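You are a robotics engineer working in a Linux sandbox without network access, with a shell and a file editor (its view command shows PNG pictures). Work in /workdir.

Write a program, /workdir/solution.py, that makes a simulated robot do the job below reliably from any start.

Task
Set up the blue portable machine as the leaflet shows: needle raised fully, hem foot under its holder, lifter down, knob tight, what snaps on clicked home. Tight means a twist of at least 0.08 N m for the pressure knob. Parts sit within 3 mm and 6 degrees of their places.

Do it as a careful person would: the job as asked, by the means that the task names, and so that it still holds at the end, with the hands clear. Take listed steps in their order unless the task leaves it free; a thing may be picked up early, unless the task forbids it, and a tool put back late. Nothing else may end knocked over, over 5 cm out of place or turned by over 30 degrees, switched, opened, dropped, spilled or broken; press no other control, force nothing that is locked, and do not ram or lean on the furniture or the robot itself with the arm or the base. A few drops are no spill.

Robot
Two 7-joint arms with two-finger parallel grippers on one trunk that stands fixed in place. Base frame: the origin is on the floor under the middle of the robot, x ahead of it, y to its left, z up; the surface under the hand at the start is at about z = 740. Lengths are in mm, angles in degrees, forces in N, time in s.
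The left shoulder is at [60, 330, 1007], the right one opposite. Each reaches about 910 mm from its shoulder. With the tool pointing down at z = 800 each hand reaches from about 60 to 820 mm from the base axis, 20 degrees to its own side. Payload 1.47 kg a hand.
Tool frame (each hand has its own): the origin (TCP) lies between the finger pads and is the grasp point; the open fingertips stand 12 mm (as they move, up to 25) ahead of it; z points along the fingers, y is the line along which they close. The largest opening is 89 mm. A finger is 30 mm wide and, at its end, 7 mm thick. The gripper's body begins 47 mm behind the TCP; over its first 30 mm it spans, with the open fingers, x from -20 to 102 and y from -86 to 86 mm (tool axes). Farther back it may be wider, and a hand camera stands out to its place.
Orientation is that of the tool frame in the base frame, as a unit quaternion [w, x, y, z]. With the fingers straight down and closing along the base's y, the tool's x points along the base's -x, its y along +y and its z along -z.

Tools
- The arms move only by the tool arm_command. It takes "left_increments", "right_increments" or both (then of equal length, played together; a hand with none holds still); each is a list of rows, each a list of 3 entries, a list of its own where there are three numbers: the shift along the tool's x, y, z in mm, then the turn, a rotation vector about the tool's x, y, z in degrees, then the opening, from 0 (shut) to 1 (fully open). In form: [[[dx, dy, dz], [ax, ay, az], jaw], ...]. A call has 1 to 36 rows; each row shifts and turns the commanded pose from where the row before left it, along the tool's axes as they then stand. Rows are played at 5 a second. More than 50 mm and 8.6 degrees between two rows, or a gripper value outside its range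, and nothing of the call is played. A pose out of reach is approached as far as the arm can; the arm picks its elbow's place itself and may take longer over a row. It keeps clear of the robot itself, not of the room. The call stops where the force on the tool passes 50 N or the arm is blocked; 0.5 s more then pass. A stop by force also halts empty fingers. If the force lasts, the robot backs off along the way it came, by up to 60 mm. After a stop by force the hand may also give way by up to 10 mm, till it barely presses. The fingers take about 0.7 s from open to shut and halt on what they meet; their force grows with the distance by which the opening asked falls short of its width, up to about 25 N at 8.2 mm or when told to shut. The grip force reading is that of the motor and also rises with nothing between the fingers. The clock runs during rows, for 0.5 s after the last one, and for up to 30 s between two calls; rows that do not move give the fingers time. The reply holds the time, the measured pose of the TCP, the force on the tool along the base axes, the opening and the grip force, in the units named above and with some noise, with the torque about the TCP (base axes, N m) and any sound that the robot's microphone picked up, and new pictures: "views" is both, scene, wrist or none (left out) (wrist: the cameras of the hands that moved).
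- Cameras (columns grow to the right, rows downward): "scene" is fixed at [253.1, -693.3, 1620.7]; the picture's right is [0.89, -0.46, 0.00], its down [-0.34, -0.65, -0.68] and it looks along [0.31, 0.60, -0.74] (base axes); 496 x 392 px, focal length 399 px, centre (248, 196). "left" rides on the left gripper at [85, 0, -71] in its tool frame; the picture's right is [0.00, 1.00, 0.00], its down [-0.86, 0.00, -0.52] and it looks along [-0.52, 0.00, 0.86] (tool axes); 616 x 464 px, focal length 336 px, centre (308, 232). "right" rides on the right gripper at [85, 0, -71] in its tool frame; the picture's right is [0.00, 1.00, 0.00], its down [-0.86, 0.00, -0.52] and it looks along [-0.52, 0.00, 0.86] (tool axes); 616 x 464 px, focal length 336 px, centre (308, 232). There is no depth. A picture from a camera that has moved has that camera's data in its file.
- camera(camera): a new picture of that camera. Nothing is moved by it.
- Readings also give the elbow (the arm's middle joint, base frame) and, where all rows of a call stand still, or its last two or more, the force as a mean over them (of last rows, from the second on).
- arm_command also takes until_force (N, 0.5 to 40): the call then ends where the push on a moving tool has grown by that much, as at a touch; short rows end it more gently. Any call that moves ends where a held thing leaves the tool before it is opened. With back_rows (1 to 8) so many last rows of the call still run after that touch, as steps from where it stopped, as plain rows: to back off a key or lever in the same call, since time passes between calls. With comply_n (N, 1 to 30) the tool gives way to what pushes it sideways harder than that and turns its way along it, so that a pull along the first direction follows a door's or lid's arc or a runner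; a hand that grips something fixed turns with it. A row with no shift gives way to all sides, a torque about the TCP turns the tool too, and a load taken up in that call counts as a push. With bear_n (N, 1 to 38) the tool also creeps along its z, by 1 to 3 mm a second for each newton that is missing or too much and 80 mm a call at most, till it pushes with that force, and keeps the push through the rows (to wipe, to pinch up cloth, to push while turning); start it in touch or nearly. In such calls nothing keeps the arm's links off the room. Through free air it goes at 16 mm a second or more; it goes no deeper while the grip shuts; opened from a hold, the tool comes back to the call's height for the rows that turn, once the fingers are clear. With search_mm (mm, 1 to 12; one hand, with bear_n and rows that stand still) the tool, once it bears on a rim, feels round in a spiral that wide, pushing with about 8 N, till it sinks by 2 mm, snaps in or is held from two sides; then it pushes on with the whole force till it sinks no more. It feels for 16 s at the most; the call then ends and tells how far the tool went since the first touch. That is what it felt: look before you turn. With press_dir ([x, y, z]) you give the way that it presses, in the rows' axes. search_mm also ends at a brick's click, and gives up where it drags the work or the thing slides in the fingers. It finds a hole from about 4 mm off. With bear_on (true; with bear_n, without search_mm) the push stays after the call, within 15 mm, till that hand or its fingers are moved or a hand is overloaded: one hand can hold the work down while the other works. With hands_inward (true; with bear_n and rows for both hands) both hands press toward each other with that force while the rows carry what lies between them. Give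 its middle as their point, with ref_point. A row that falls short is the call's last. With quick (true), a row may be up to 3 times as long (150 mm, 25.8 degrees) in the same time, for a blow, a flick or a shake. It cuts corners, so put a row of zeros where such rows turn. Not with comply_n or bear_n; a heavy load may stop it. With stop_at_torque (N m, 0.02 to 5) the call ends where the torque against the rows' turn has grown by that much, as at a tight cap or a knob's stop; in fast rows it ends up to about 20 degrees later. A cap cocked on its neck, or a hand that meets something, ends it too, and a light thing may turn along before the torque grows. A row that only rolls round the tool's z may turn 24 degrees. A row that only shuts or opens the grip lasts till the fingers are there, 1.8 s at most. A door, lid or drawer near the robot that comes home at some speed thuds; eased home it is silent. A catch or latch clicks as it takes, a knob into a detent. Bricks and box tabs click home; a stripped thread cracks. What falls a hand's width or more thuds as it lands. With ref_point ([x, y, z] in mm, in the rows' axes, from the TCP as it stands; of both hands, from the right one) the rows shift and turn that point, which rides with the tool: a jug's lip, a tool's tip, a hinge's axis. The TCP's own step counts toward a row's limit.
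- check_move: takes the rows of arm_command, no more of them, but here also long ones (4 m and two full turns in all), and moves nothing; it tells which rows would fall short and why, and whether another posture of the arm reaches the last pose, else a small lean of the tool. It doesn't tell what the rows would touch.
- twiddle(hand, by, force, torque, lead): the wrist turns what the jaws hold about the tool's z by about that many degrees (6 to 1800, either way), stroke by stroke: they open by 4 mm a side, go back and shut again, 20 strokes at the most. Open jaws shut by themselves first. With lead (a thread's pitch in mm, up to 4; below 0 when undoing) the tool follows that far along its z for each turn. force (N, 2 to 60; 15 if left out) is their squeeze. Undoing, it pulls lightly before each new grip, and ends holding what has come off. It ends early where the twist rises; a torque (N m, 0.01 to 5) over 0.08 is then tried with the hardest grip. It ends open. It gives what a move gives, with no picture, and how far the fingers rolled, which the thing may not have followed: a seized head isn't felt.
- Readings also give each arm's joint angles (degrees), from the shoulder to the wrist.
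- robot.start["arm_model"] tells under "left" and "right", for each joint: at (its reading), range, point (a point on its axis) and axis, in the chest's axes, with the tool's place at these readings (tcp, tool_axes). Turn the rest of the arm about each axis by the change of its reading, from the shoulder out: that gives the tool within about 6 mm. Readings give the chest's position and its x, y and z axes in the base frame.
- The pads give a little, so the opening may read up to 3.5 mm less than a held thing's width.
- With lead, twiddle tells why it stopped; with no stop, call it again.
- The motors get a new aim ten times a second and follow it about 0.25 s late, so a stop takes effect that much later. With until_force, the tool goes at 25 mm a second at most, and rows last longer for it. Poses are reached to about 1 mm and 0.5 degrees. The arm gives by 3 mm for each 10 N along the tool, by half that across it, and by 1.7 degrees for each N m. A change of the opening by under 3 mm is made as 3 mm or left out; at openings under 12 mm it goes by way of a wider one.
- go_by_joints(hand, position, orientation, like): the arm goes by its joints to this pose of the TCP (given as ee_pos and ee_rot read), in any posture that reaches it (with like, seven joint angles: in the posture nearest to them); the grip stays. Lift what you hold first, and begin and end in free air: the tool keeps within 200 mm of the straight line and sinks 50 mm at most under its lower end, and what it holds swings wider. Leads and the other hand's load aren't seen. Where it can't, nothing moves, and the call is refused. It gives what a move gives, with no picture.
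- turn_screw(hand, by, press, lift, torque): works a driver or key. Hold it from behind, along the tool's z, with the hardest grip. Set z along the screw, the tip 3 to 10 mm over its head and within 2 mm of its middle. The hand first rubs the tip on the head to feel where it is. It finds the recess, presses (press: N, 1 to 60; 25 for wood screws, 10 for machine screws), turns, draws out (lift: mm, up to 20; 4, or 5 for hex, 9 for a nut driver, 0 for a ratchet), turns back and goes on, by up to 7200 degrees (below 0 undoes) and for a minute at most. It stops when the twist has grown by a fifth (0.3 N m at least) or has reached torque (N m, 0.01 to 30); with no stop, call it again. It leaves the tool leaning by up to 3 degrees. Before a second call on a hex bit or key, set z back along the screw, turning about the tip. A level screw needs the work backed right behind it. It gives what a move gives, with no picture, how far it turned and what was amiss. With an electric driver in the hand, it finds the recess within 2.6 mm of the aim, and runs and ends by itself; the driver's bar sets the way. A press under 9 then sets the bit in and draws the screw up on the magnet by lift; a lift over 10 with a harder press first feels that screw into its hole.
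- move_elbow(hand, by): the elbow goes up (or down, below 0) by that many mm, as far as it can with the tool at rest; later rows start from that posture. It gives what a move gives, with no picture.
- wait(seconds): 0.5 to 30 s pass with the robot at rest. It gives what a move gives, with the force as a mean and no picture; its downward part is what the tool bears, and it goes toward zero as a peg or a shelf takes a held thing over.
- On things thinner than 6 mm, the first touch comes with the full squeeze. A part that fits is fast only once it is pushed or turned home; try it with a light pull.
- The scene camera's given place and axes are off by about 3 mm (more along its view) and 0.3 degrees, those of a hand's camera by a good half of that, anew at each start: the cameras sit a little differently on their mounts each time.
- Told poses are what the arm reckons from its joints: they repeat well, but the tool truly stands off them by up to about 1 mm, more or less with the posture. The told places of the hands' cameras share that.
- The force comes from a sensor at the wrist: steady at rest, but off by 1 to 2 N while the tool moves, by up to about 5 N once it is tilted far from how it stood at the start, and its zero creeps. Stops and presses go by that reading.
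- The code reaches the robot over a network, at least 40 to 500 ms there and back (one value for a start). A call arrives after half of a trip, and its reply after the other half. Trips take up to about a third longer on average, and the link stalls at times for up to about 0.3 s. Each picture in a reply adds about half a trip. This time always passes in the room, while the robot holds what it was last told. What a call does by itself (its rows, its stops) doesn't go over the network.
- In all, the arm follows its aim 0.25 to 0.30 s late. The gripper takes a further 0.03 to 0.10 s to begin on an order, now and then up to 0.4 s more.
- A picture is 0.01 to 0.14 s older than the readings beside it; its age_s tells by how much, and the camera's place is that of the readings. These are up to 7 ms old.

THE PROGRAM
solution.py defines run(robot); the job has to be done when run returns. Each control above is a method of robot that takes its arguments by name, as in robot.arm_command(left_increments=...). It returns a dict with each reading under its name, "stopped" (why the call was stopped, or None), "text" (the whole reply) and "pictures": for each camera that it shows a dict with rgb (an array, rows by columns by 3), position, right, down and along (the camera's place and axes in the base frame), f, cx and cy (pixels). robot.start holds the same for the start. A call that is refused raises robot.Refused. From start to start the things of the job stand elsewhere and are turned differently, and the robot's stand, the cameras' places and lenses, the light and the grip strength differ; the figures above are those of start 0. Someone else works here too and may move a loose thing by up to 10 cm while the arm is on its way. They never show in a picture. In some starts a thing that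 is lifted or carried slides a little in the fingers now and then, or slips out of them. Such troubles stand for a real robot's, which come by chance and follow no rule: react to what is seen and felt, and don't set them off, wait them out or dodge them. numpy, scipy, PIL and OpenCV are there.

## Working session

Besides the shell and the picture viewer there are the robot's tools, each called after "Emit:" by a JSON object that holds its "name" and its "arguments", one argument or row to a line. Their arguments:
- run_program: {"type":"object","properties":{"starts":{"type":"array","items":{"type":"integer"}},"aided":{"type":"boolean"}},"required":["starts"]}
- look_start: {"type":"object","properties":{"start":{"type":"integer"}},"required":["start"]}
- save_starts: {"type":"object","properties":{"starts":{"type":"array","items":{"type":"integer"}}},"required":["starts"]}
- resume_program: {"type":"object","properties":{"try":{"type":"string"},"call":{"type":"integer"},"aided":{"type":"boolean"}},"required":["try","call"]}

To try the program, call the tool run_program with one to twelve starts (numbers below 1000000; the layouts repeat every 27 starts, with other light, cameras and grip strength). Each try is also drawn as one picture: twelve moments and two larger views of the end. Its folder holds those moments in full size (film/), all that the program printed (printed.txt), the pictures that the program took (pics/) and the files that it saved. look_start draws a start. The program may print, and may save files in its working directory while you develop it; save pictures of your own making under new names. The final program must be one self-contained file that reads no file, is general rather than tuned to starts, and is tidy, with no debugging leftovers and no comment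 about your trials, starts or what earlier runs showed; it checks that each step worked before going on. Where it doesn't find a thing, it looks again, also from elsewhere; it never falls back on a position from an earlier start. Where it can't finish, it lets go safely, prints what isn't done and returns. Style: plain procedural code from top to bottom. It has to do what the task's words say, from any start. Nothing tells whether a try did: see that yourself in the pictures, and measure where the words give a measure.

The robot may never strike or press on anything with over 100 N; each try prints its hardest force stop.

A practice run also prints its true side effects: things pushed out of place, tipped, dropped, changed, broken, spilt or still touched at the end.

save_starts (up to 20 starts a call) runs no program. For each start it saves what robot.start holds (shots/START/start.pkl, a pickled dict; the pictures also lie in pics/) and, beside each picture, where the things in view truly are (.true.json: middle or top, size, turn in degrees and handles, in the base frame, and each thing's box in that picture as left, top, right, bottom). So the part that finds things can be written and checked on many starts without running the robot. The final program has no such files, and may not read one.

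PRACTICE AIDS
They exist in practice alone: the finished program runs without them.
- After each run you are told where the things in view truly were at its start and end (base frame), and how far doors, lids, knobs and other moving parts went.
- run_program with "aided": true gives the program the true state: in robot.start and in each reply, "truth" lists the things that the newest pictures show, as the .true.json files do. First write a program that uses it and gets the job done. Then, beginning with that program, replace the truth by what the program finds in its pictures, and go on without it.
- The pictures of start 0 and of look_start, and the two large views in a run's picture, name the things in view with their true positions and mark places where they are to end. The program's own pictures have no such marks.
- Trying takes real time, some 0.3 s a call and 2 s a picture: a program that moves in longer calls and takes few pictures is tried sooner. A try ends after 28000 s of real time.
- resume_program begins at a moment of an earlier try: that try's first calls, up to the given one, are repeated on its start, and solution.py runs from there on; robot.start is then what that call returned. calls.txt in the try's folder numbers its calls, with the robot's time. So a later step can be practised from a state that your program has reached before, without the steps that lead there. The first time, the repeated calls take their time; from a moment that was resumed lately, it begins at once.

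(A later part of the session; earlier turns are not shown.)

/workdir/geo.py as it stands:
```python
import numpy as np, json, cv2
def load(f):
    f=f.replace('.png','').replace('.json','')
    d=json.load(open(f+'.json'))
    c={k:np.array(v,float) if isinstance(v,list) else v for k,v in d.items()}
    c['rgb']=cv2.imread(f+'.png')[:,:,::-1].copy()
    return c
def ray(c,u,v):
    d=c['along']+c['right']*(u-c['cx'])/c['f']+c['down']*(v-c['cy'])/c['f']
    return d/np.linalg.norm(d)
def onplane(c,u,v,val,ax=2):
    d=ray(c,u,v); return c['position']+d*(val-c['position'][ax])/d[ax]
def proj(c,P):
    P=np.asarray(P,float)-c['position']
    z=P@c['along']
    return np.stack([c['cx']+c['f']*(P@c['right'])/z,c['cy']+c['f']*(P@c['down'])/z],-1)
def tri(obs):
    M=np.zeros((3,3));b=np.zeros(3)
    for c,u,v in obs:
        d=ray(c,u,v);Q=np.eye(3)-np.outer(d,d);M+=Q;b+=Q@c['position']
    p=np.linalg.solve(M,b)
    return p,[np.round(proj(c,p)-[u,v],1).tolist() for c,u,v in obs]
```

View /workdir/tmp/m1.png

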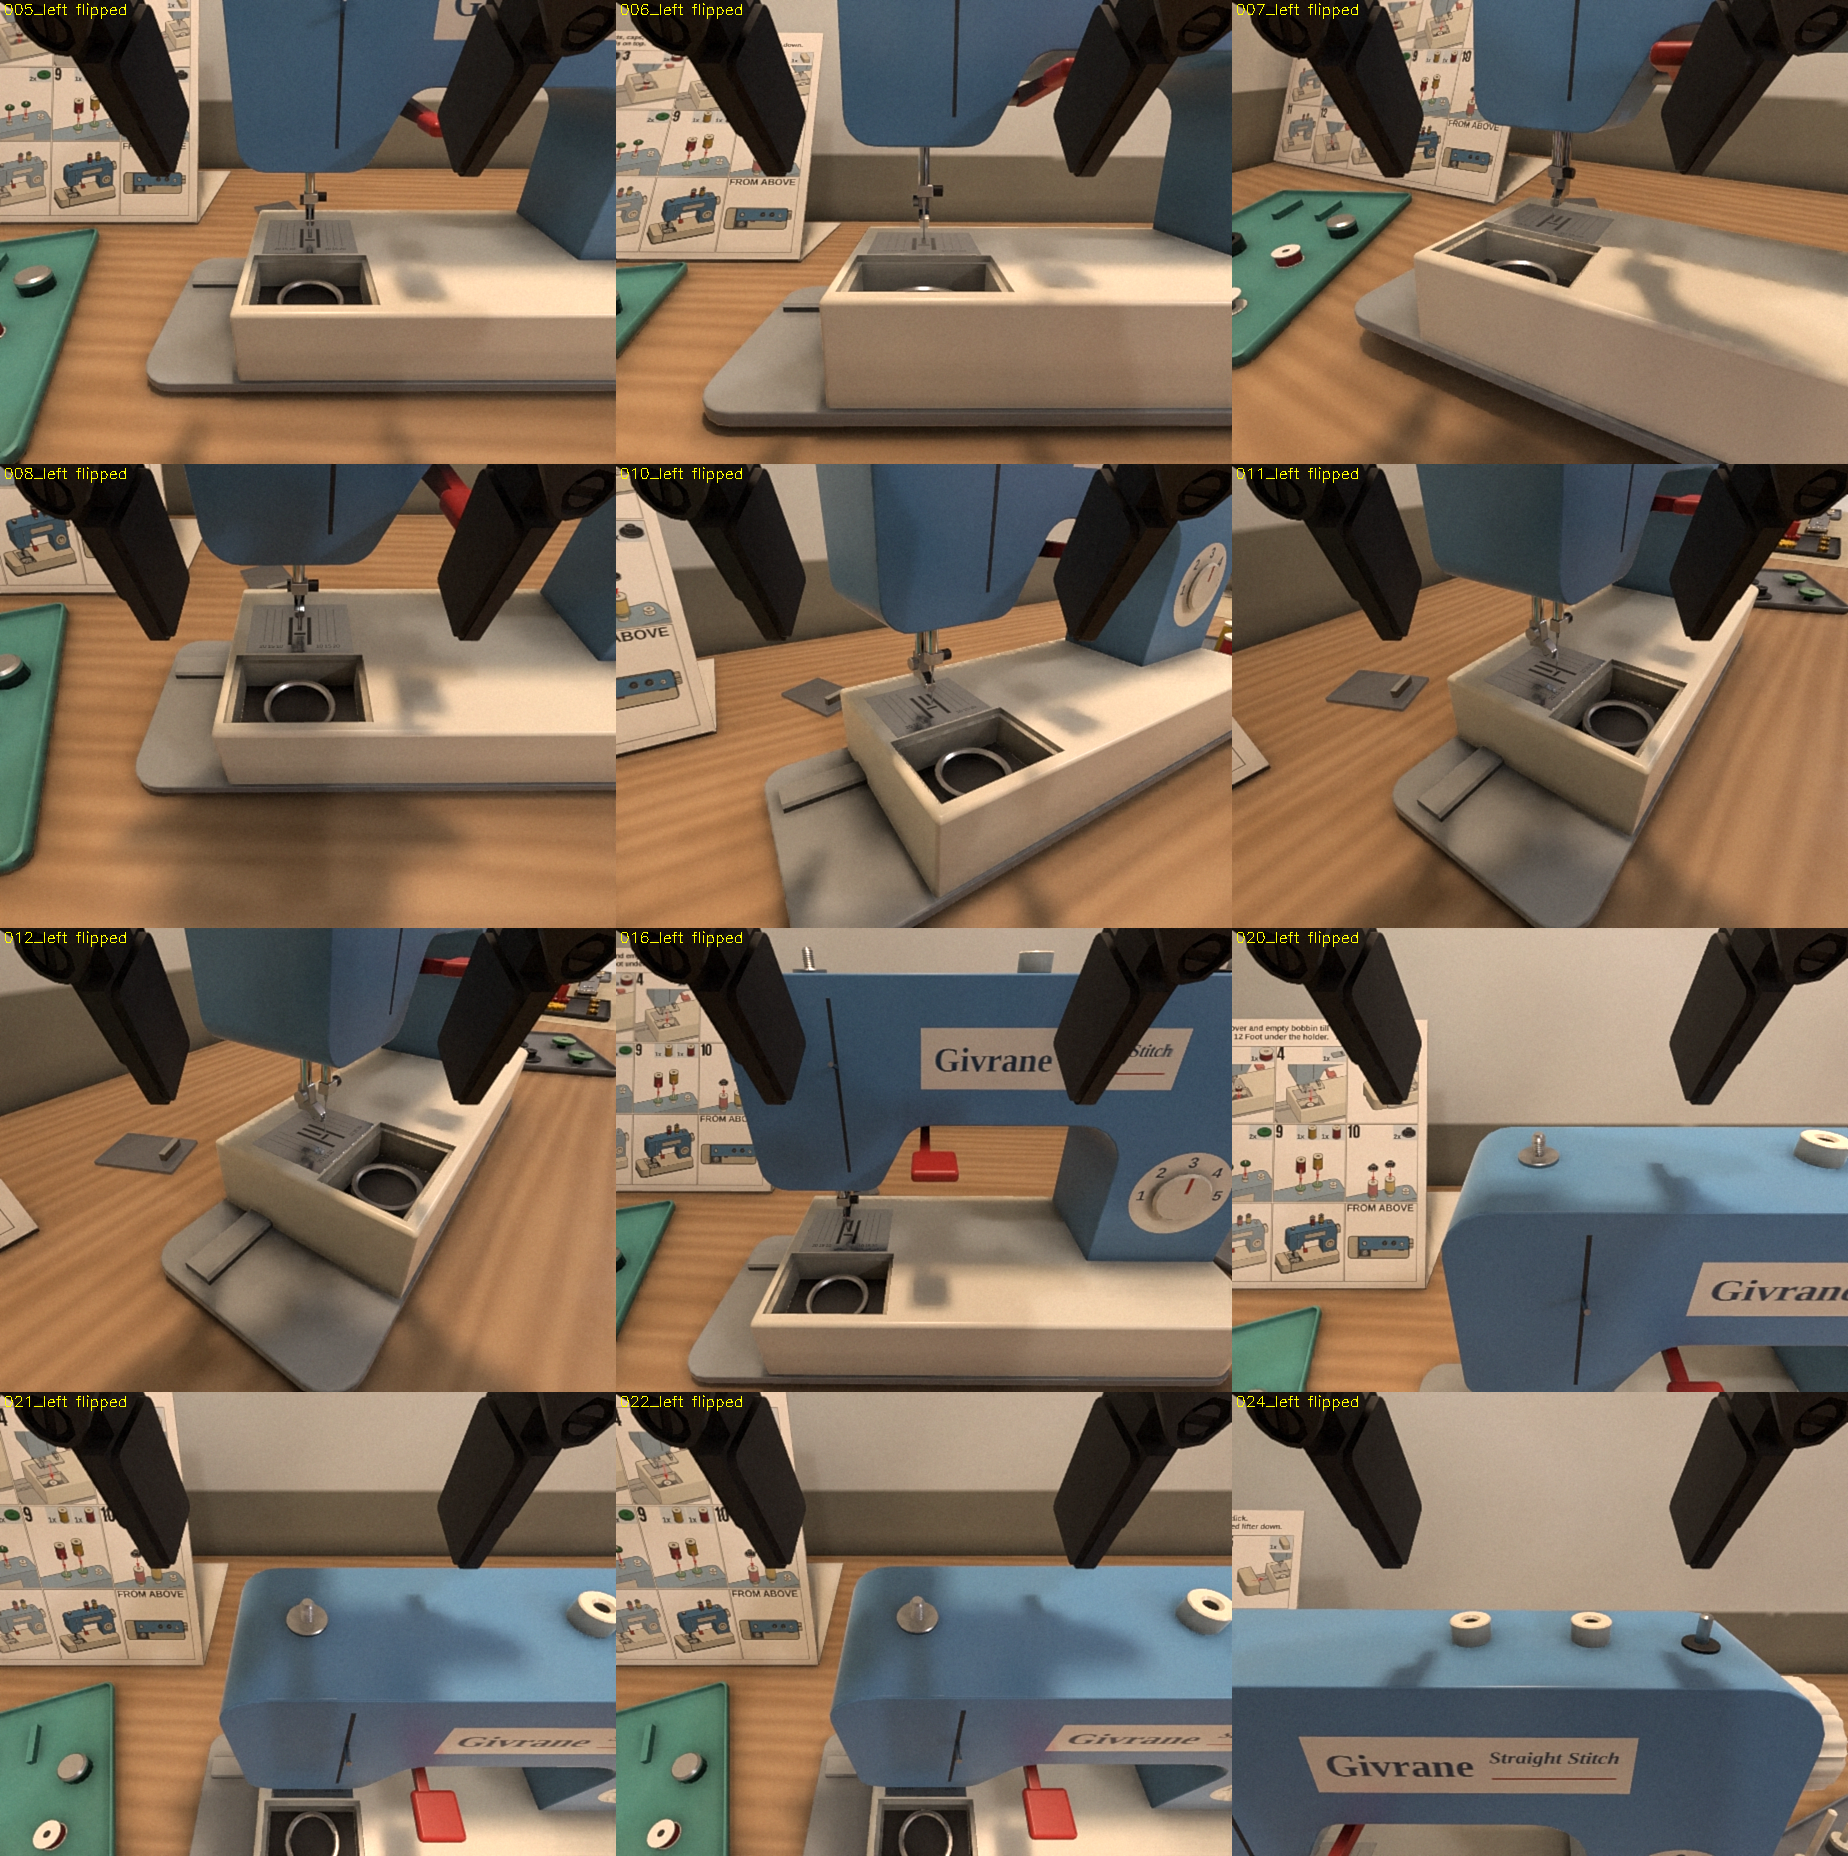

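View /workdir/tmp/m2.png

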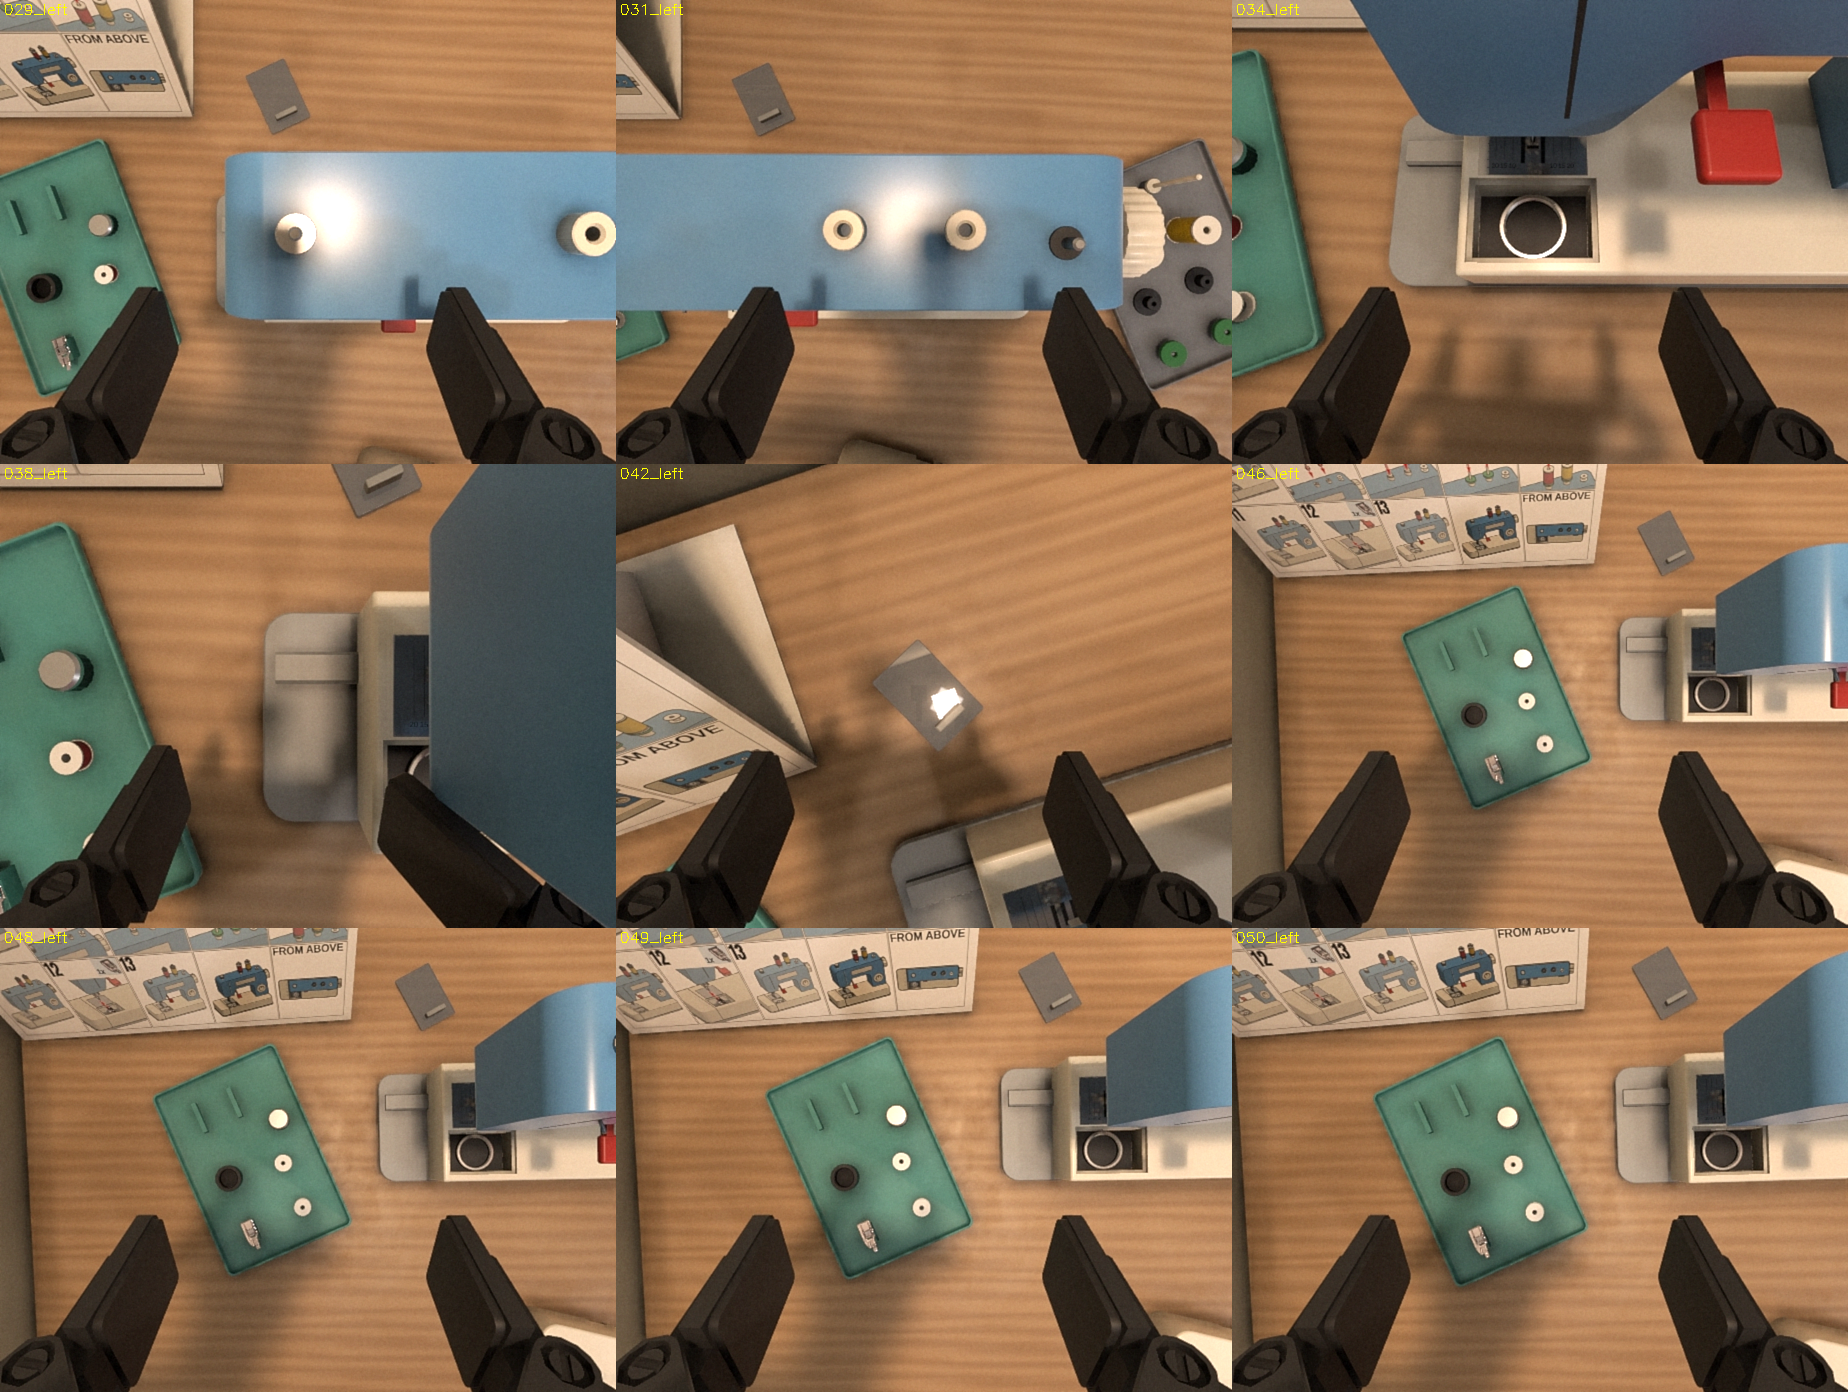

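View /workdir/tmp/m3.png

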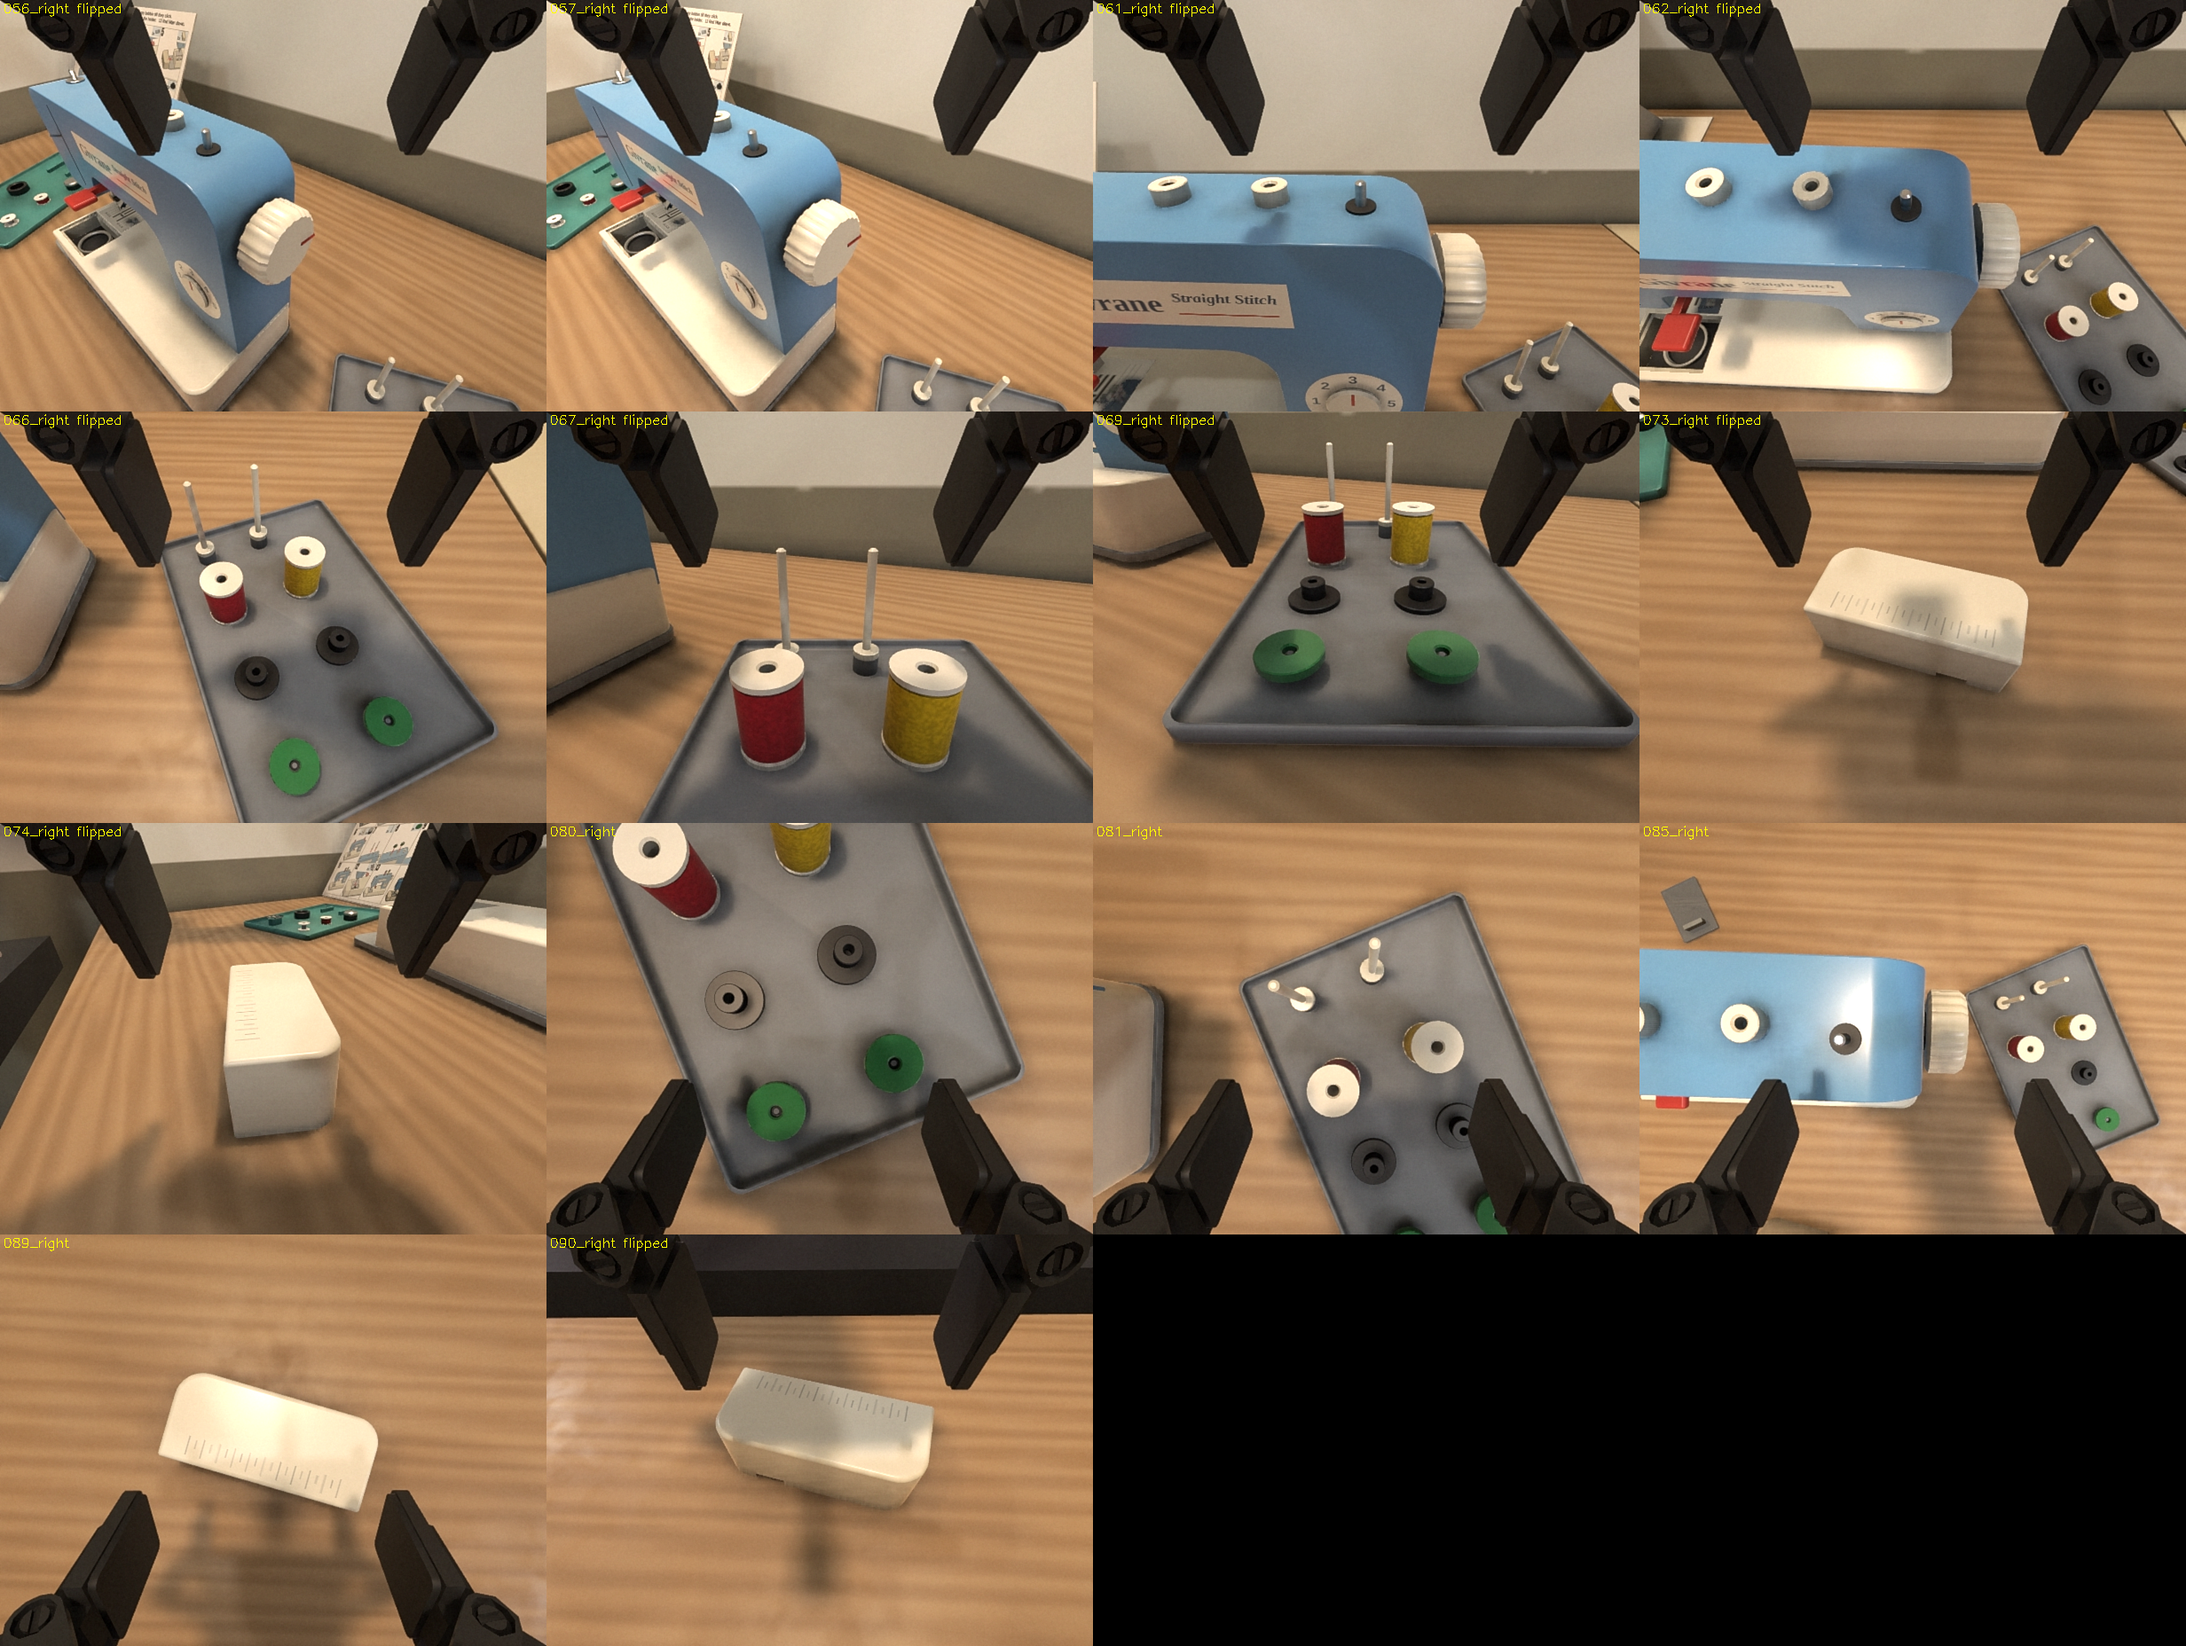

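```bash
cd /workdir; cat >> geo.py <<'E'
def ortho(c,o,ex,ey,w,h,res):
    o,ex,ey=[np.array(v,float) for v in (o,ex,ey)]
    u,v=np.meshgrid((np.arange(int(w/res))+.5)*res,(np.arange(int(h/res))+.5)*res)
    uv=proj(c,o+u[...,None]*ex+v[...,None]*ey).astype(np.float32)
    return cv2.remap(c['rgb'],uv[...,0]-OFF,uv[...,1]-OFF,cv2.INTER_CUBIC)
OFF=0.5
def gridview(c,ax,val,lo,hi,res=0.15,step=10,gain=1.2):
    """plane ax=val; ax=2: lo/hi=(x,y) shown with x up,y left; ax=0: (z,y); ax=1: (z,x) with x to the right"""
    if ax==2: o=[hi[0],hi[1],val];ex=[0,-1,0];ey=[-1,0,0]
    if ax==0: o=[val,hi[1],hi[0]];ex=[0,-1,0];ey=[0,0,-1]
    if ax==1: o=[hi[1],val,hi[0]];ex=[-1,0,0];ey=[0,0,-1]
    im=ortho(c,o,ex,ey,hi[1]-lo[1],hi[0]-lo[0],res)[:,:,::-1]
    im=np.clip(255*(im/255.*gain)**0.8,0,255).astype(np.uint8).copy()
    ov=im.copy()
    for a in np.arange(np.ceil(lo[0]/step)*step,hi[0],step):
        r=int((hi[0]-a)/res);cv2.line(ov,(0,r),(9999,r),(0,255,0),1);cv2.putText(im,'%g'%a,(0,r-2),0,0.45,(0,255,255),1);cv2.putText(ov,'%g'%a,(0,r-2),0,0.45,(0,255,255),1)
    for b in np.arange(np.ceil(lo[1]/step)*step,hi[1],step):
        r=int((hi[1]-b)/res);cv2.line(ov,(r,0),(r,9999),(0,255,0),1);cv2.putText(im,'%g'%b,(r+2,12),0,0.45,(0,255,255),1);cv2.putText(ov,'%g'%b,(r+2,12),0,0.45,(0,255,255),1)
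    return cv2.addWeighted(im,0.7,ov,0.3,0)
def tile(ims,cols,out):
    h=max(i.shape[0] for i in ims);w=max(i.shape[1] for i in ims)
    rows=(len(ims)+cols-1)//cols
    o=np.zeros((rows*h,cols*w,3),np.uint8)
    for k,i in enumerate(ims):
        o[k//cols*h:k//cols*h+i.shape[0],k%cols*w:k%cols*w+i.shape[1]]=i
    cv2.imwrite(out,o)
def zoom(c,u,v,r=40,s=8,gain=1.2,flip=False):
    im=cv2.warpAffine(c['rgb'][:,:,::-1],np.array([[s,0,-(u-r-.5)*s-.5],[0,s,-(v-r-.5)*s-.5]]),(2*r*s,2*r*s),flags=cv2.INTER_CUBIC)
    im=np.clip(255*(im/255.*gain)**0.8,0,255).astype(np.uint8)
    if flip: im=im[::-1,::-1].copy()
    return im
def L(run,n):
    import glob
    return load(glob.glob(f'/workdir/runs/{run:03d}_*/pics/{n:03d}_*.png')[0])
E
python3 - <<'E'
from geo import *
P={n:L(4,n) for n in (5,6,7,8,10,11,12,16,20,21,24,29,31,34,38,46,56,61,62,85)}
def F(n,u,v,k):  # montage coordinates, flipped
    return (P[n],616-(u-616*(k%3)),464-(v-464*(k//3)))
print('pit front-left',tri([F(5,243,304,0),F(10,945,804,4),F(11,1647,763,5),F(8,223,722,3)]))
print('pit back-left',tri([F(5,254,255,0),F(10,891,742,4),F(11,1549,713,5),F(8,235,655,3),F(12,317,1179,6)]))
print('pit back-right',tri([F(5,365,255,0),F(10,1002,709,4),F(11,1612,660,5),F(8,362,655,3),F(12,379,1123,6)]))
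print('pit front-right',tri([F(5,380,304,0),F(10,1064,749,4),F(11,1688,684,5),F(8,374,722,3),F(12,456,1151,6)]))
print('rail front-left top',tri([F(5,193,284,0),F(10,781,804,4),F(11,1437,815,5),F(8,176,675,3),F(12,208,1280,6)]))
print('holder tip',tri([F(10,931,689,4),F(11,1554,655,5),F(12,323,1117,6)]))
E
```

```text
pit front-left (array([614.86315085,  70.21755433, 803.14093018]), [[2.4, -2.0], [2.3, -1.7], [2.4, 8.6], [-0.5, -4.3]])
pit back-left (array([665.83783079,  70.87409016, 802.18827768]), [[0.5, 0.3], [1.8, 0.2], [-0.7, -1.1], [-1.4, -1.1], [-0.0, 1.7]])
pit back-right (array([666.30488884,  -2.49064813, 800.37480921]), [[-0.5, -1.5], [3.4, 0.4], [-0.3, 1.4], [-0.2, -2.2], [-0.8, 1.4]])
pit front-right (array([617.19458605,  -2.29283484, 800.61013907]), [[0.9, -2.5], [1.1, -2.8], [0.4, 1.2], [0.6, -2.4], [0.9, 5.3]])
rail front-left top (array([698.29989101, 128.03293862, 754.75659691]), [[0.1, 1.0], [-0.3, -3.6], [-1.5, 0.3], [0.1, 0.1], [2.0, 2.1]])
holder tip (array([688.87732734,  32.51993566, 812.36013318]), [[0.1, -0.5], [-0.8, 0.8], [0.8, -0.3]])
```

```bash
cd /workdir; cat > calib.py <<'E'
from geo import *
import glob,sys
from scipy.optimize import least_squares
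from scipy.spatial.transform import Rotation as Rot
def axes(c):
    Rm=np.array([c['right'],c['down'],c['along']]).T
    u,s,vt=np.linalg.svd(Rm);return u@vt
def corr(c,x):
    R=axes(c);d=dict(c);d['position']=c['position']+R@x[:3]
    R=R@Rot.from_rotvec(np.radians(x[3:6])).as_matrix()
    d['right'],d['down'],d['along']=R.T
    if len(x)>6: d['f']=c['f']*(1+x[6]/100)
    return d
def rays(c,uv):
    d=c['along']+np.outer((uv[:,0]-c['cx'])/c['f'],c['right'])+np.outer((uv[:,1]-c['cy'])/c['f'],c['down'])
    return d/np.linalg.norm(d,axis=1)[:,None]
def epi(a,b,ua,ub):
    t=b['position']-a['position'];t/=np.linalg.norm(t)
    da,db=rays(a,ua),rays(b,ub)
    na=np.cross(t,da);nb=np.cross(t,db)
    return a['f']*np.sum(na*db,1)/np.sqrt(np.sum(na*na,1)+np.sum(nb*nb,1))
def calib(files,nx=7):
    C=[load(f) for f in files];sift=cv2.SIFT_create(contrastThreshold=0.02)
    K=[]
    for c in C:
        g=cv2.cvtColor(c['rgb'],cv2.COLOR_RGB2GRAY)
        m=np.full(g.shape,255,np.uint8);m[280:,:185]=0;m[280:,420:]=0
        k,d=sift.detectAndCompute(g,m);K.append((np.array([p.pt for p in k])+0.25,d))
    pairs=[];bf=cv2.BFMatcher()
    for i in range(len(C)):
        for j in range(i):
            if np.linalg.norm(C[i]['position']-C[j]['position'])<25: continue
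            m=[a for a,b in bf.knnMatch(K[i][1],K[j][1],2) if a.distance<0.65*b.distance]
            if len(m)<5: continue
            ua=K[i][0][[a.queryIdx for a in m]];ub=K[j][0][[a.trainIdx for a in m]]
            ok=np.abs(epi(C[i],C[j],ua,ub))<8
            if ok.sum()>=5: pairs.append((i,j,ua[ok][:60],ub[ok][:60]))
    def res(x):
        D=[corr(c,x) for c in C]
        return np.concatenate([epi(D[i],D[j],a,b) for i,j,a,b in pairs])
    r=least_squares(res,np.zeros(nx),loss='cauchy',f_scale=0.5)
    print(len(pairs),len(r.fun),'med before',np.median(np.abs(res(r.x*0))),'after',np.median(np.abs(r.fun)),r.x.round(2))
    return r.x
if __name__=='__main__':
    for h in ('left','right'):
        fs=sorted(glob.glob(f'runs/00[34]_start0/pics/*{h}.png'))
        fs=[f for f in fs if '/000_' not in f]
        calib(fs,7);calib(fs,6)
E
python3 calib.py
```

```text
191 5758 med before 0.48998362931973294 after 0.2765067201643128 [ 2.02 -0.43  1.53 -0.18 -0.05 -0.09 -0.55]
191 5758 med before 0.48998362931973294 after 0.2894011928293113 [ 1.96 -0.14 -0.12 -0.12 -0.03 -0.09]
2 12 med before 1.521561425198877 after 0.20692268854598297 [-1.2819286e+05 -4.3718394e+05  2.9067858e+05 -3.2770000e+01
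  2.5690000e+01 -3.1400000e+01 -3.7850000e+01]
2 12 med before 1.521561425198877 after 0.29648388445011653 [-62.95 -14.34  17.04 -29.13   3.11 -32.35]
```

```bash
cd /workdir; cat > g4.py <<'E'
from geo import *
from calib import corr
XL=np.array([1.96,-0.14,-0.12,-0.12,-0.03,-0.09])
P={n:corr(L(4,n),XL) for n in (5,6,7,8,10,11,12,16,20,21,22,24,29,31,34,38,42,46,48,49,50)}
P.update({n:L(4,n) for n in (56,57,61,62,66,67,69,73,74,80,81,85,89,90)})
E
python3 - <<'E'
from g4 import *
tile([gridview(P[n],2,801,(600,-20),(750,100),0.2) for n in (8,34,11,12,16,46)],3,'tmp/m.png')
E
```

```text
(no output)
```

View /workdir/tmp/m.png

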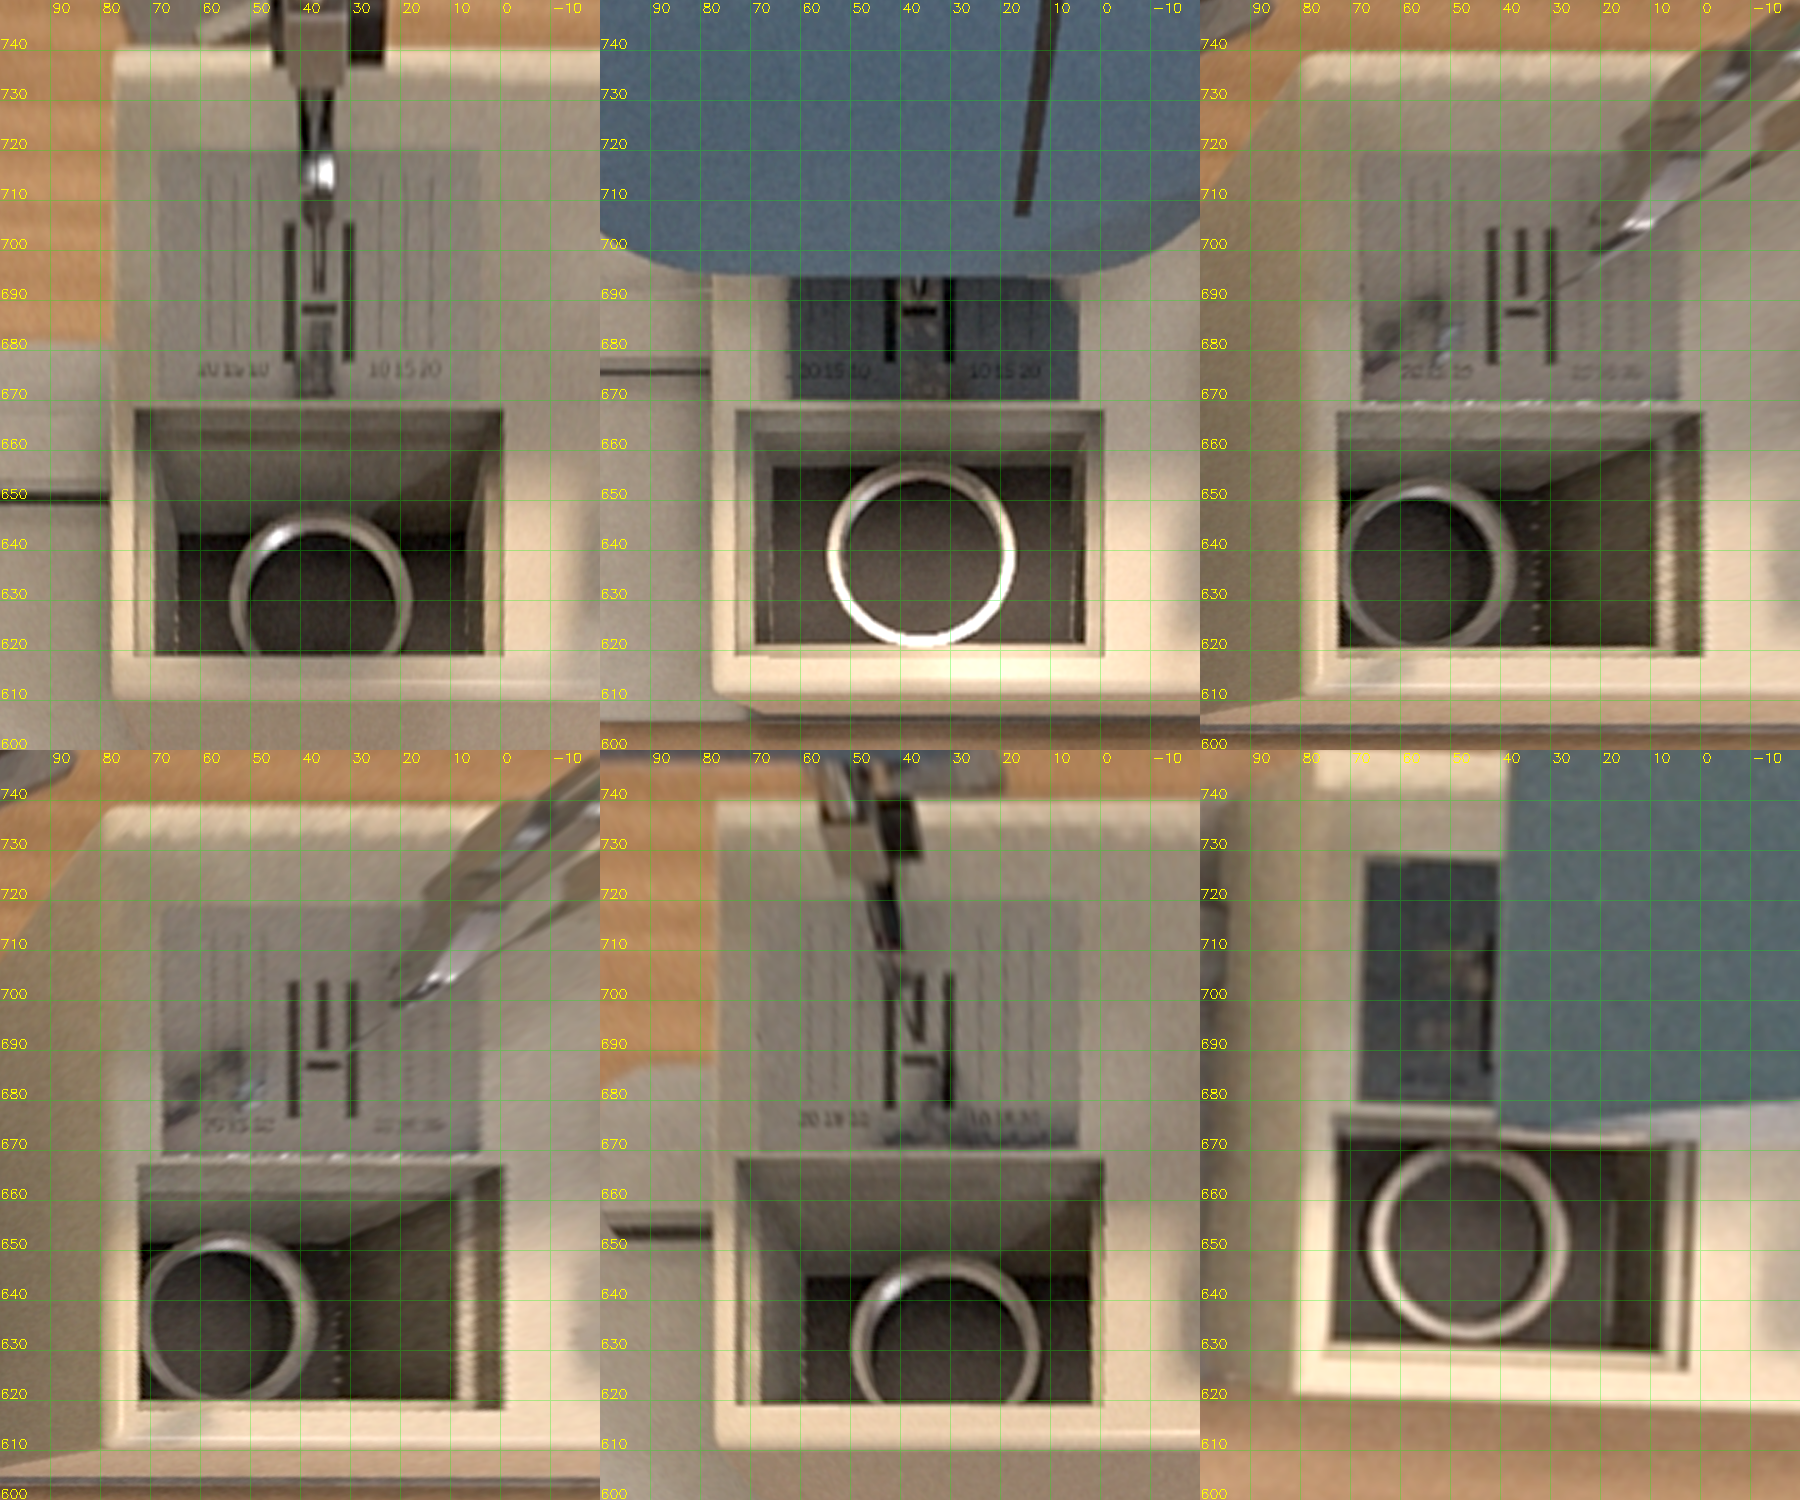

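```bash
cd /workdir; cat > fitl.py <<'E'
from geo import *
from scipy.optimize import least_squares
from scipy.ndimage import map_coordinates
def circle(c,r,n=48,a0=0,a1=360,ex=(1,0,0),ey=(0,1,0)):
    a=np.radians(np.linspace(a0,a1,n,endpoint=False));ex=np.array(ex,float);ey=np.array(ey,float)
    return np.array(c,float)+r*(np.outer(np.cos(a),ex)+np.outer(np.sin(a),ey)), -np.outer(np.sin(a),ex)+np.outer(np.cos(a),ey)
def seg(a,b,n=12,m=0.08):
    a,b=np.array(a,float),np.array(b,float);t=np.linspace(m,1-m,n)[:,None]
    return a+(b-a)*t,np.tile((b-a)/np.linalg.norm(b-a),(n,1))
def cat(*ms): return np.vstack([m[0] for m in ms]),np.vstack([m[1] for m in ms])
def rect(x0,x1,y0,y1,z,n=12):
    p=[(x0,y0,z),(x1,y0,z),(x1,y1,z),(x0,y1,z)]
    return cat(*[seg(p[i],p[(i+1)%4],n) for i in range(4)])
def sm(c):
    if 'sm' not in c: c['sm']=cv2.GaussianBlur(np.sqrt(c['rgb'].astype(np.float32))*16,(0,0),0.7)
    return c['sm']
def find_edges(c,P,T,reach):
    uv=proj(c,P);t=proj(c,P+T*0.1)-uv;t/=np.linalg.norm(t,axis=1)[:,None]+1e-9
    n=np.c_[-t[:,1],t[:,0]]
    s=np.arange(-reach-1,reach+1.01,0.25)
    prof=0
    for k in (-1,0,1):
        g=(uv[:,None]+n[:,None]*s[None,:,None]+t[:,None]*k-0.5).astype(np.float32)
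        prof=prof+cv2.remap(sm(c),g[...,0],g[...,1],cv2.INTER_CUBIC,borderMode=cv2.BORDER_REPLICATE)/3
    d=np.linalg.norm(prof[:,4:]-prof[:,:-4],axis=2);s=s[2:-2]
    pk=(d[:,1:-1]>=d[:,:-2])&(d[:,1:-1]>=d[:,2:])
    sc=np.where(pk,d[:,1:-1]*np.exp(-0.5*(s[1:-1]/reach)**2),0)
    i=sc.argmax(1)+1;r=np.arange(len(i))
    a,b,e=d[r,i-1],d[r,i],d[r,i+1]
    off=s[i]+0.25*0.5*(a-e)/np.minimum(a-2*b+e,-1e-6)
    ok=(sc.max(1)>4)&(uv[:,0]>3)&(uv[:,1]>3)&(uv[:,0]<c['rgb'].shape[1]-3)&(uv[:,1]<c['rgb'].shape[0]-3)
    return uv+n*off[:,None],n,ok
def fit(model,x0,pics,reaches=(5,3,2,1.5),show=None,r=50,s=6):
    x=np.array(x0,float)
    for reach in reaches:
        E=[find_edges(c,*model(x,k),reach) for k,c in enumerate(pics)]
        def res(x): return np.concatenate([np.sum((proj(c,model(x,k)[0])-e)*n,1)[ok] for k,(c,(e,n,ok)) in enumerate(zip(pics,E))])
        o=least_squares(res,x,loss='cauchy',f_scale=max(0.4,reach/5));x=o.x
    print(np.round(x,2),'med',np.median(np.abs(o.fun)).round(2),len(o.fun))
    if show is not None:
        for k,c in enumerate(pics): show.append(overlay(c,model(x,k)[0],r,s))
    return x
def overlay(c,P,r=50,s=6,ctr=None):
    uv=proj(c,P);m=np.round((uv.max(0)+uv.min(0))/2).astype(int) if ctr is None else np.array(ctr)
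    im=zoom(c,m[0],m[1],r,s)
    for p in (uv-m+r)*s-0.5: cv2.circle(im,(int(round(p[0]*8)),int(round(p[1]*8))),8,(0,255,0),-1,cv2.LINE_AA,3)
    return im
E
python3 - <<'E'
from g4 import *
from fitl import *
sh=[]
print('pit');fit(lambda x,k:rect(*x),[619,668,-0.5,73.3,801.5],[P[n] for n in (5,8,34,11,12,16,10)],(2,1.5))
print('ring');fit(lambda x,k:cat(circle(x[:3],x[3],a0=-90,a1=90),circle(x[:3],x[4],a0=-90,a1=90)),[643.5,36.3,785,20,17.3],[P[n] for n in (8,34,11,12)],(3,2,1.5),sh)
print('sock1');fit(lambda x,k:cat(circle(x[:3],x[3]),circle(x[:3],x[4])),[700,-88,985,10,4],[P[n] for n in (21,24,29,31)],show=sh)
print('sock2');fit(lambda x,k:cat(circle(x[:3],x[3]),circle(x[:3],x[4])),[700,-141,985,10,4],[P[n] for n in (24,31)],show=sh)
print('stud washer');fit(lambda x,k:circle(x[:3],x[3]),[700,36.3,974,9],[P[n] for n in (20,21,29)],show=sh)
print('winder disc');fit(lambda x,k:circle(x[:3],x[3]),[694,-190,974,8],[P[n] for n in (24,31)],show=sh)
tile([cv2.resize(i,(400,400)) for i in sh],5,'tmp/m.png')
E
```

```text
pit
[618.32 667.62  -0.93  72.86 801.31] med 0.37 322
ring
[643.03  36.16 783.96  20.92  16.52] med 0.39 374
sock1
[701.39 -87.35 983.05   9.8    3.11] med 0.59 178
sock2
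[ 700.8  -141.35  984.61    8.42    3.18] med 0.4 95
stud washer
[700.66  36.87 974.21   6.43] med 0.58 85
winder disc
[ 694.2  -187.42  976.01    5.45] med 0.57 53
```

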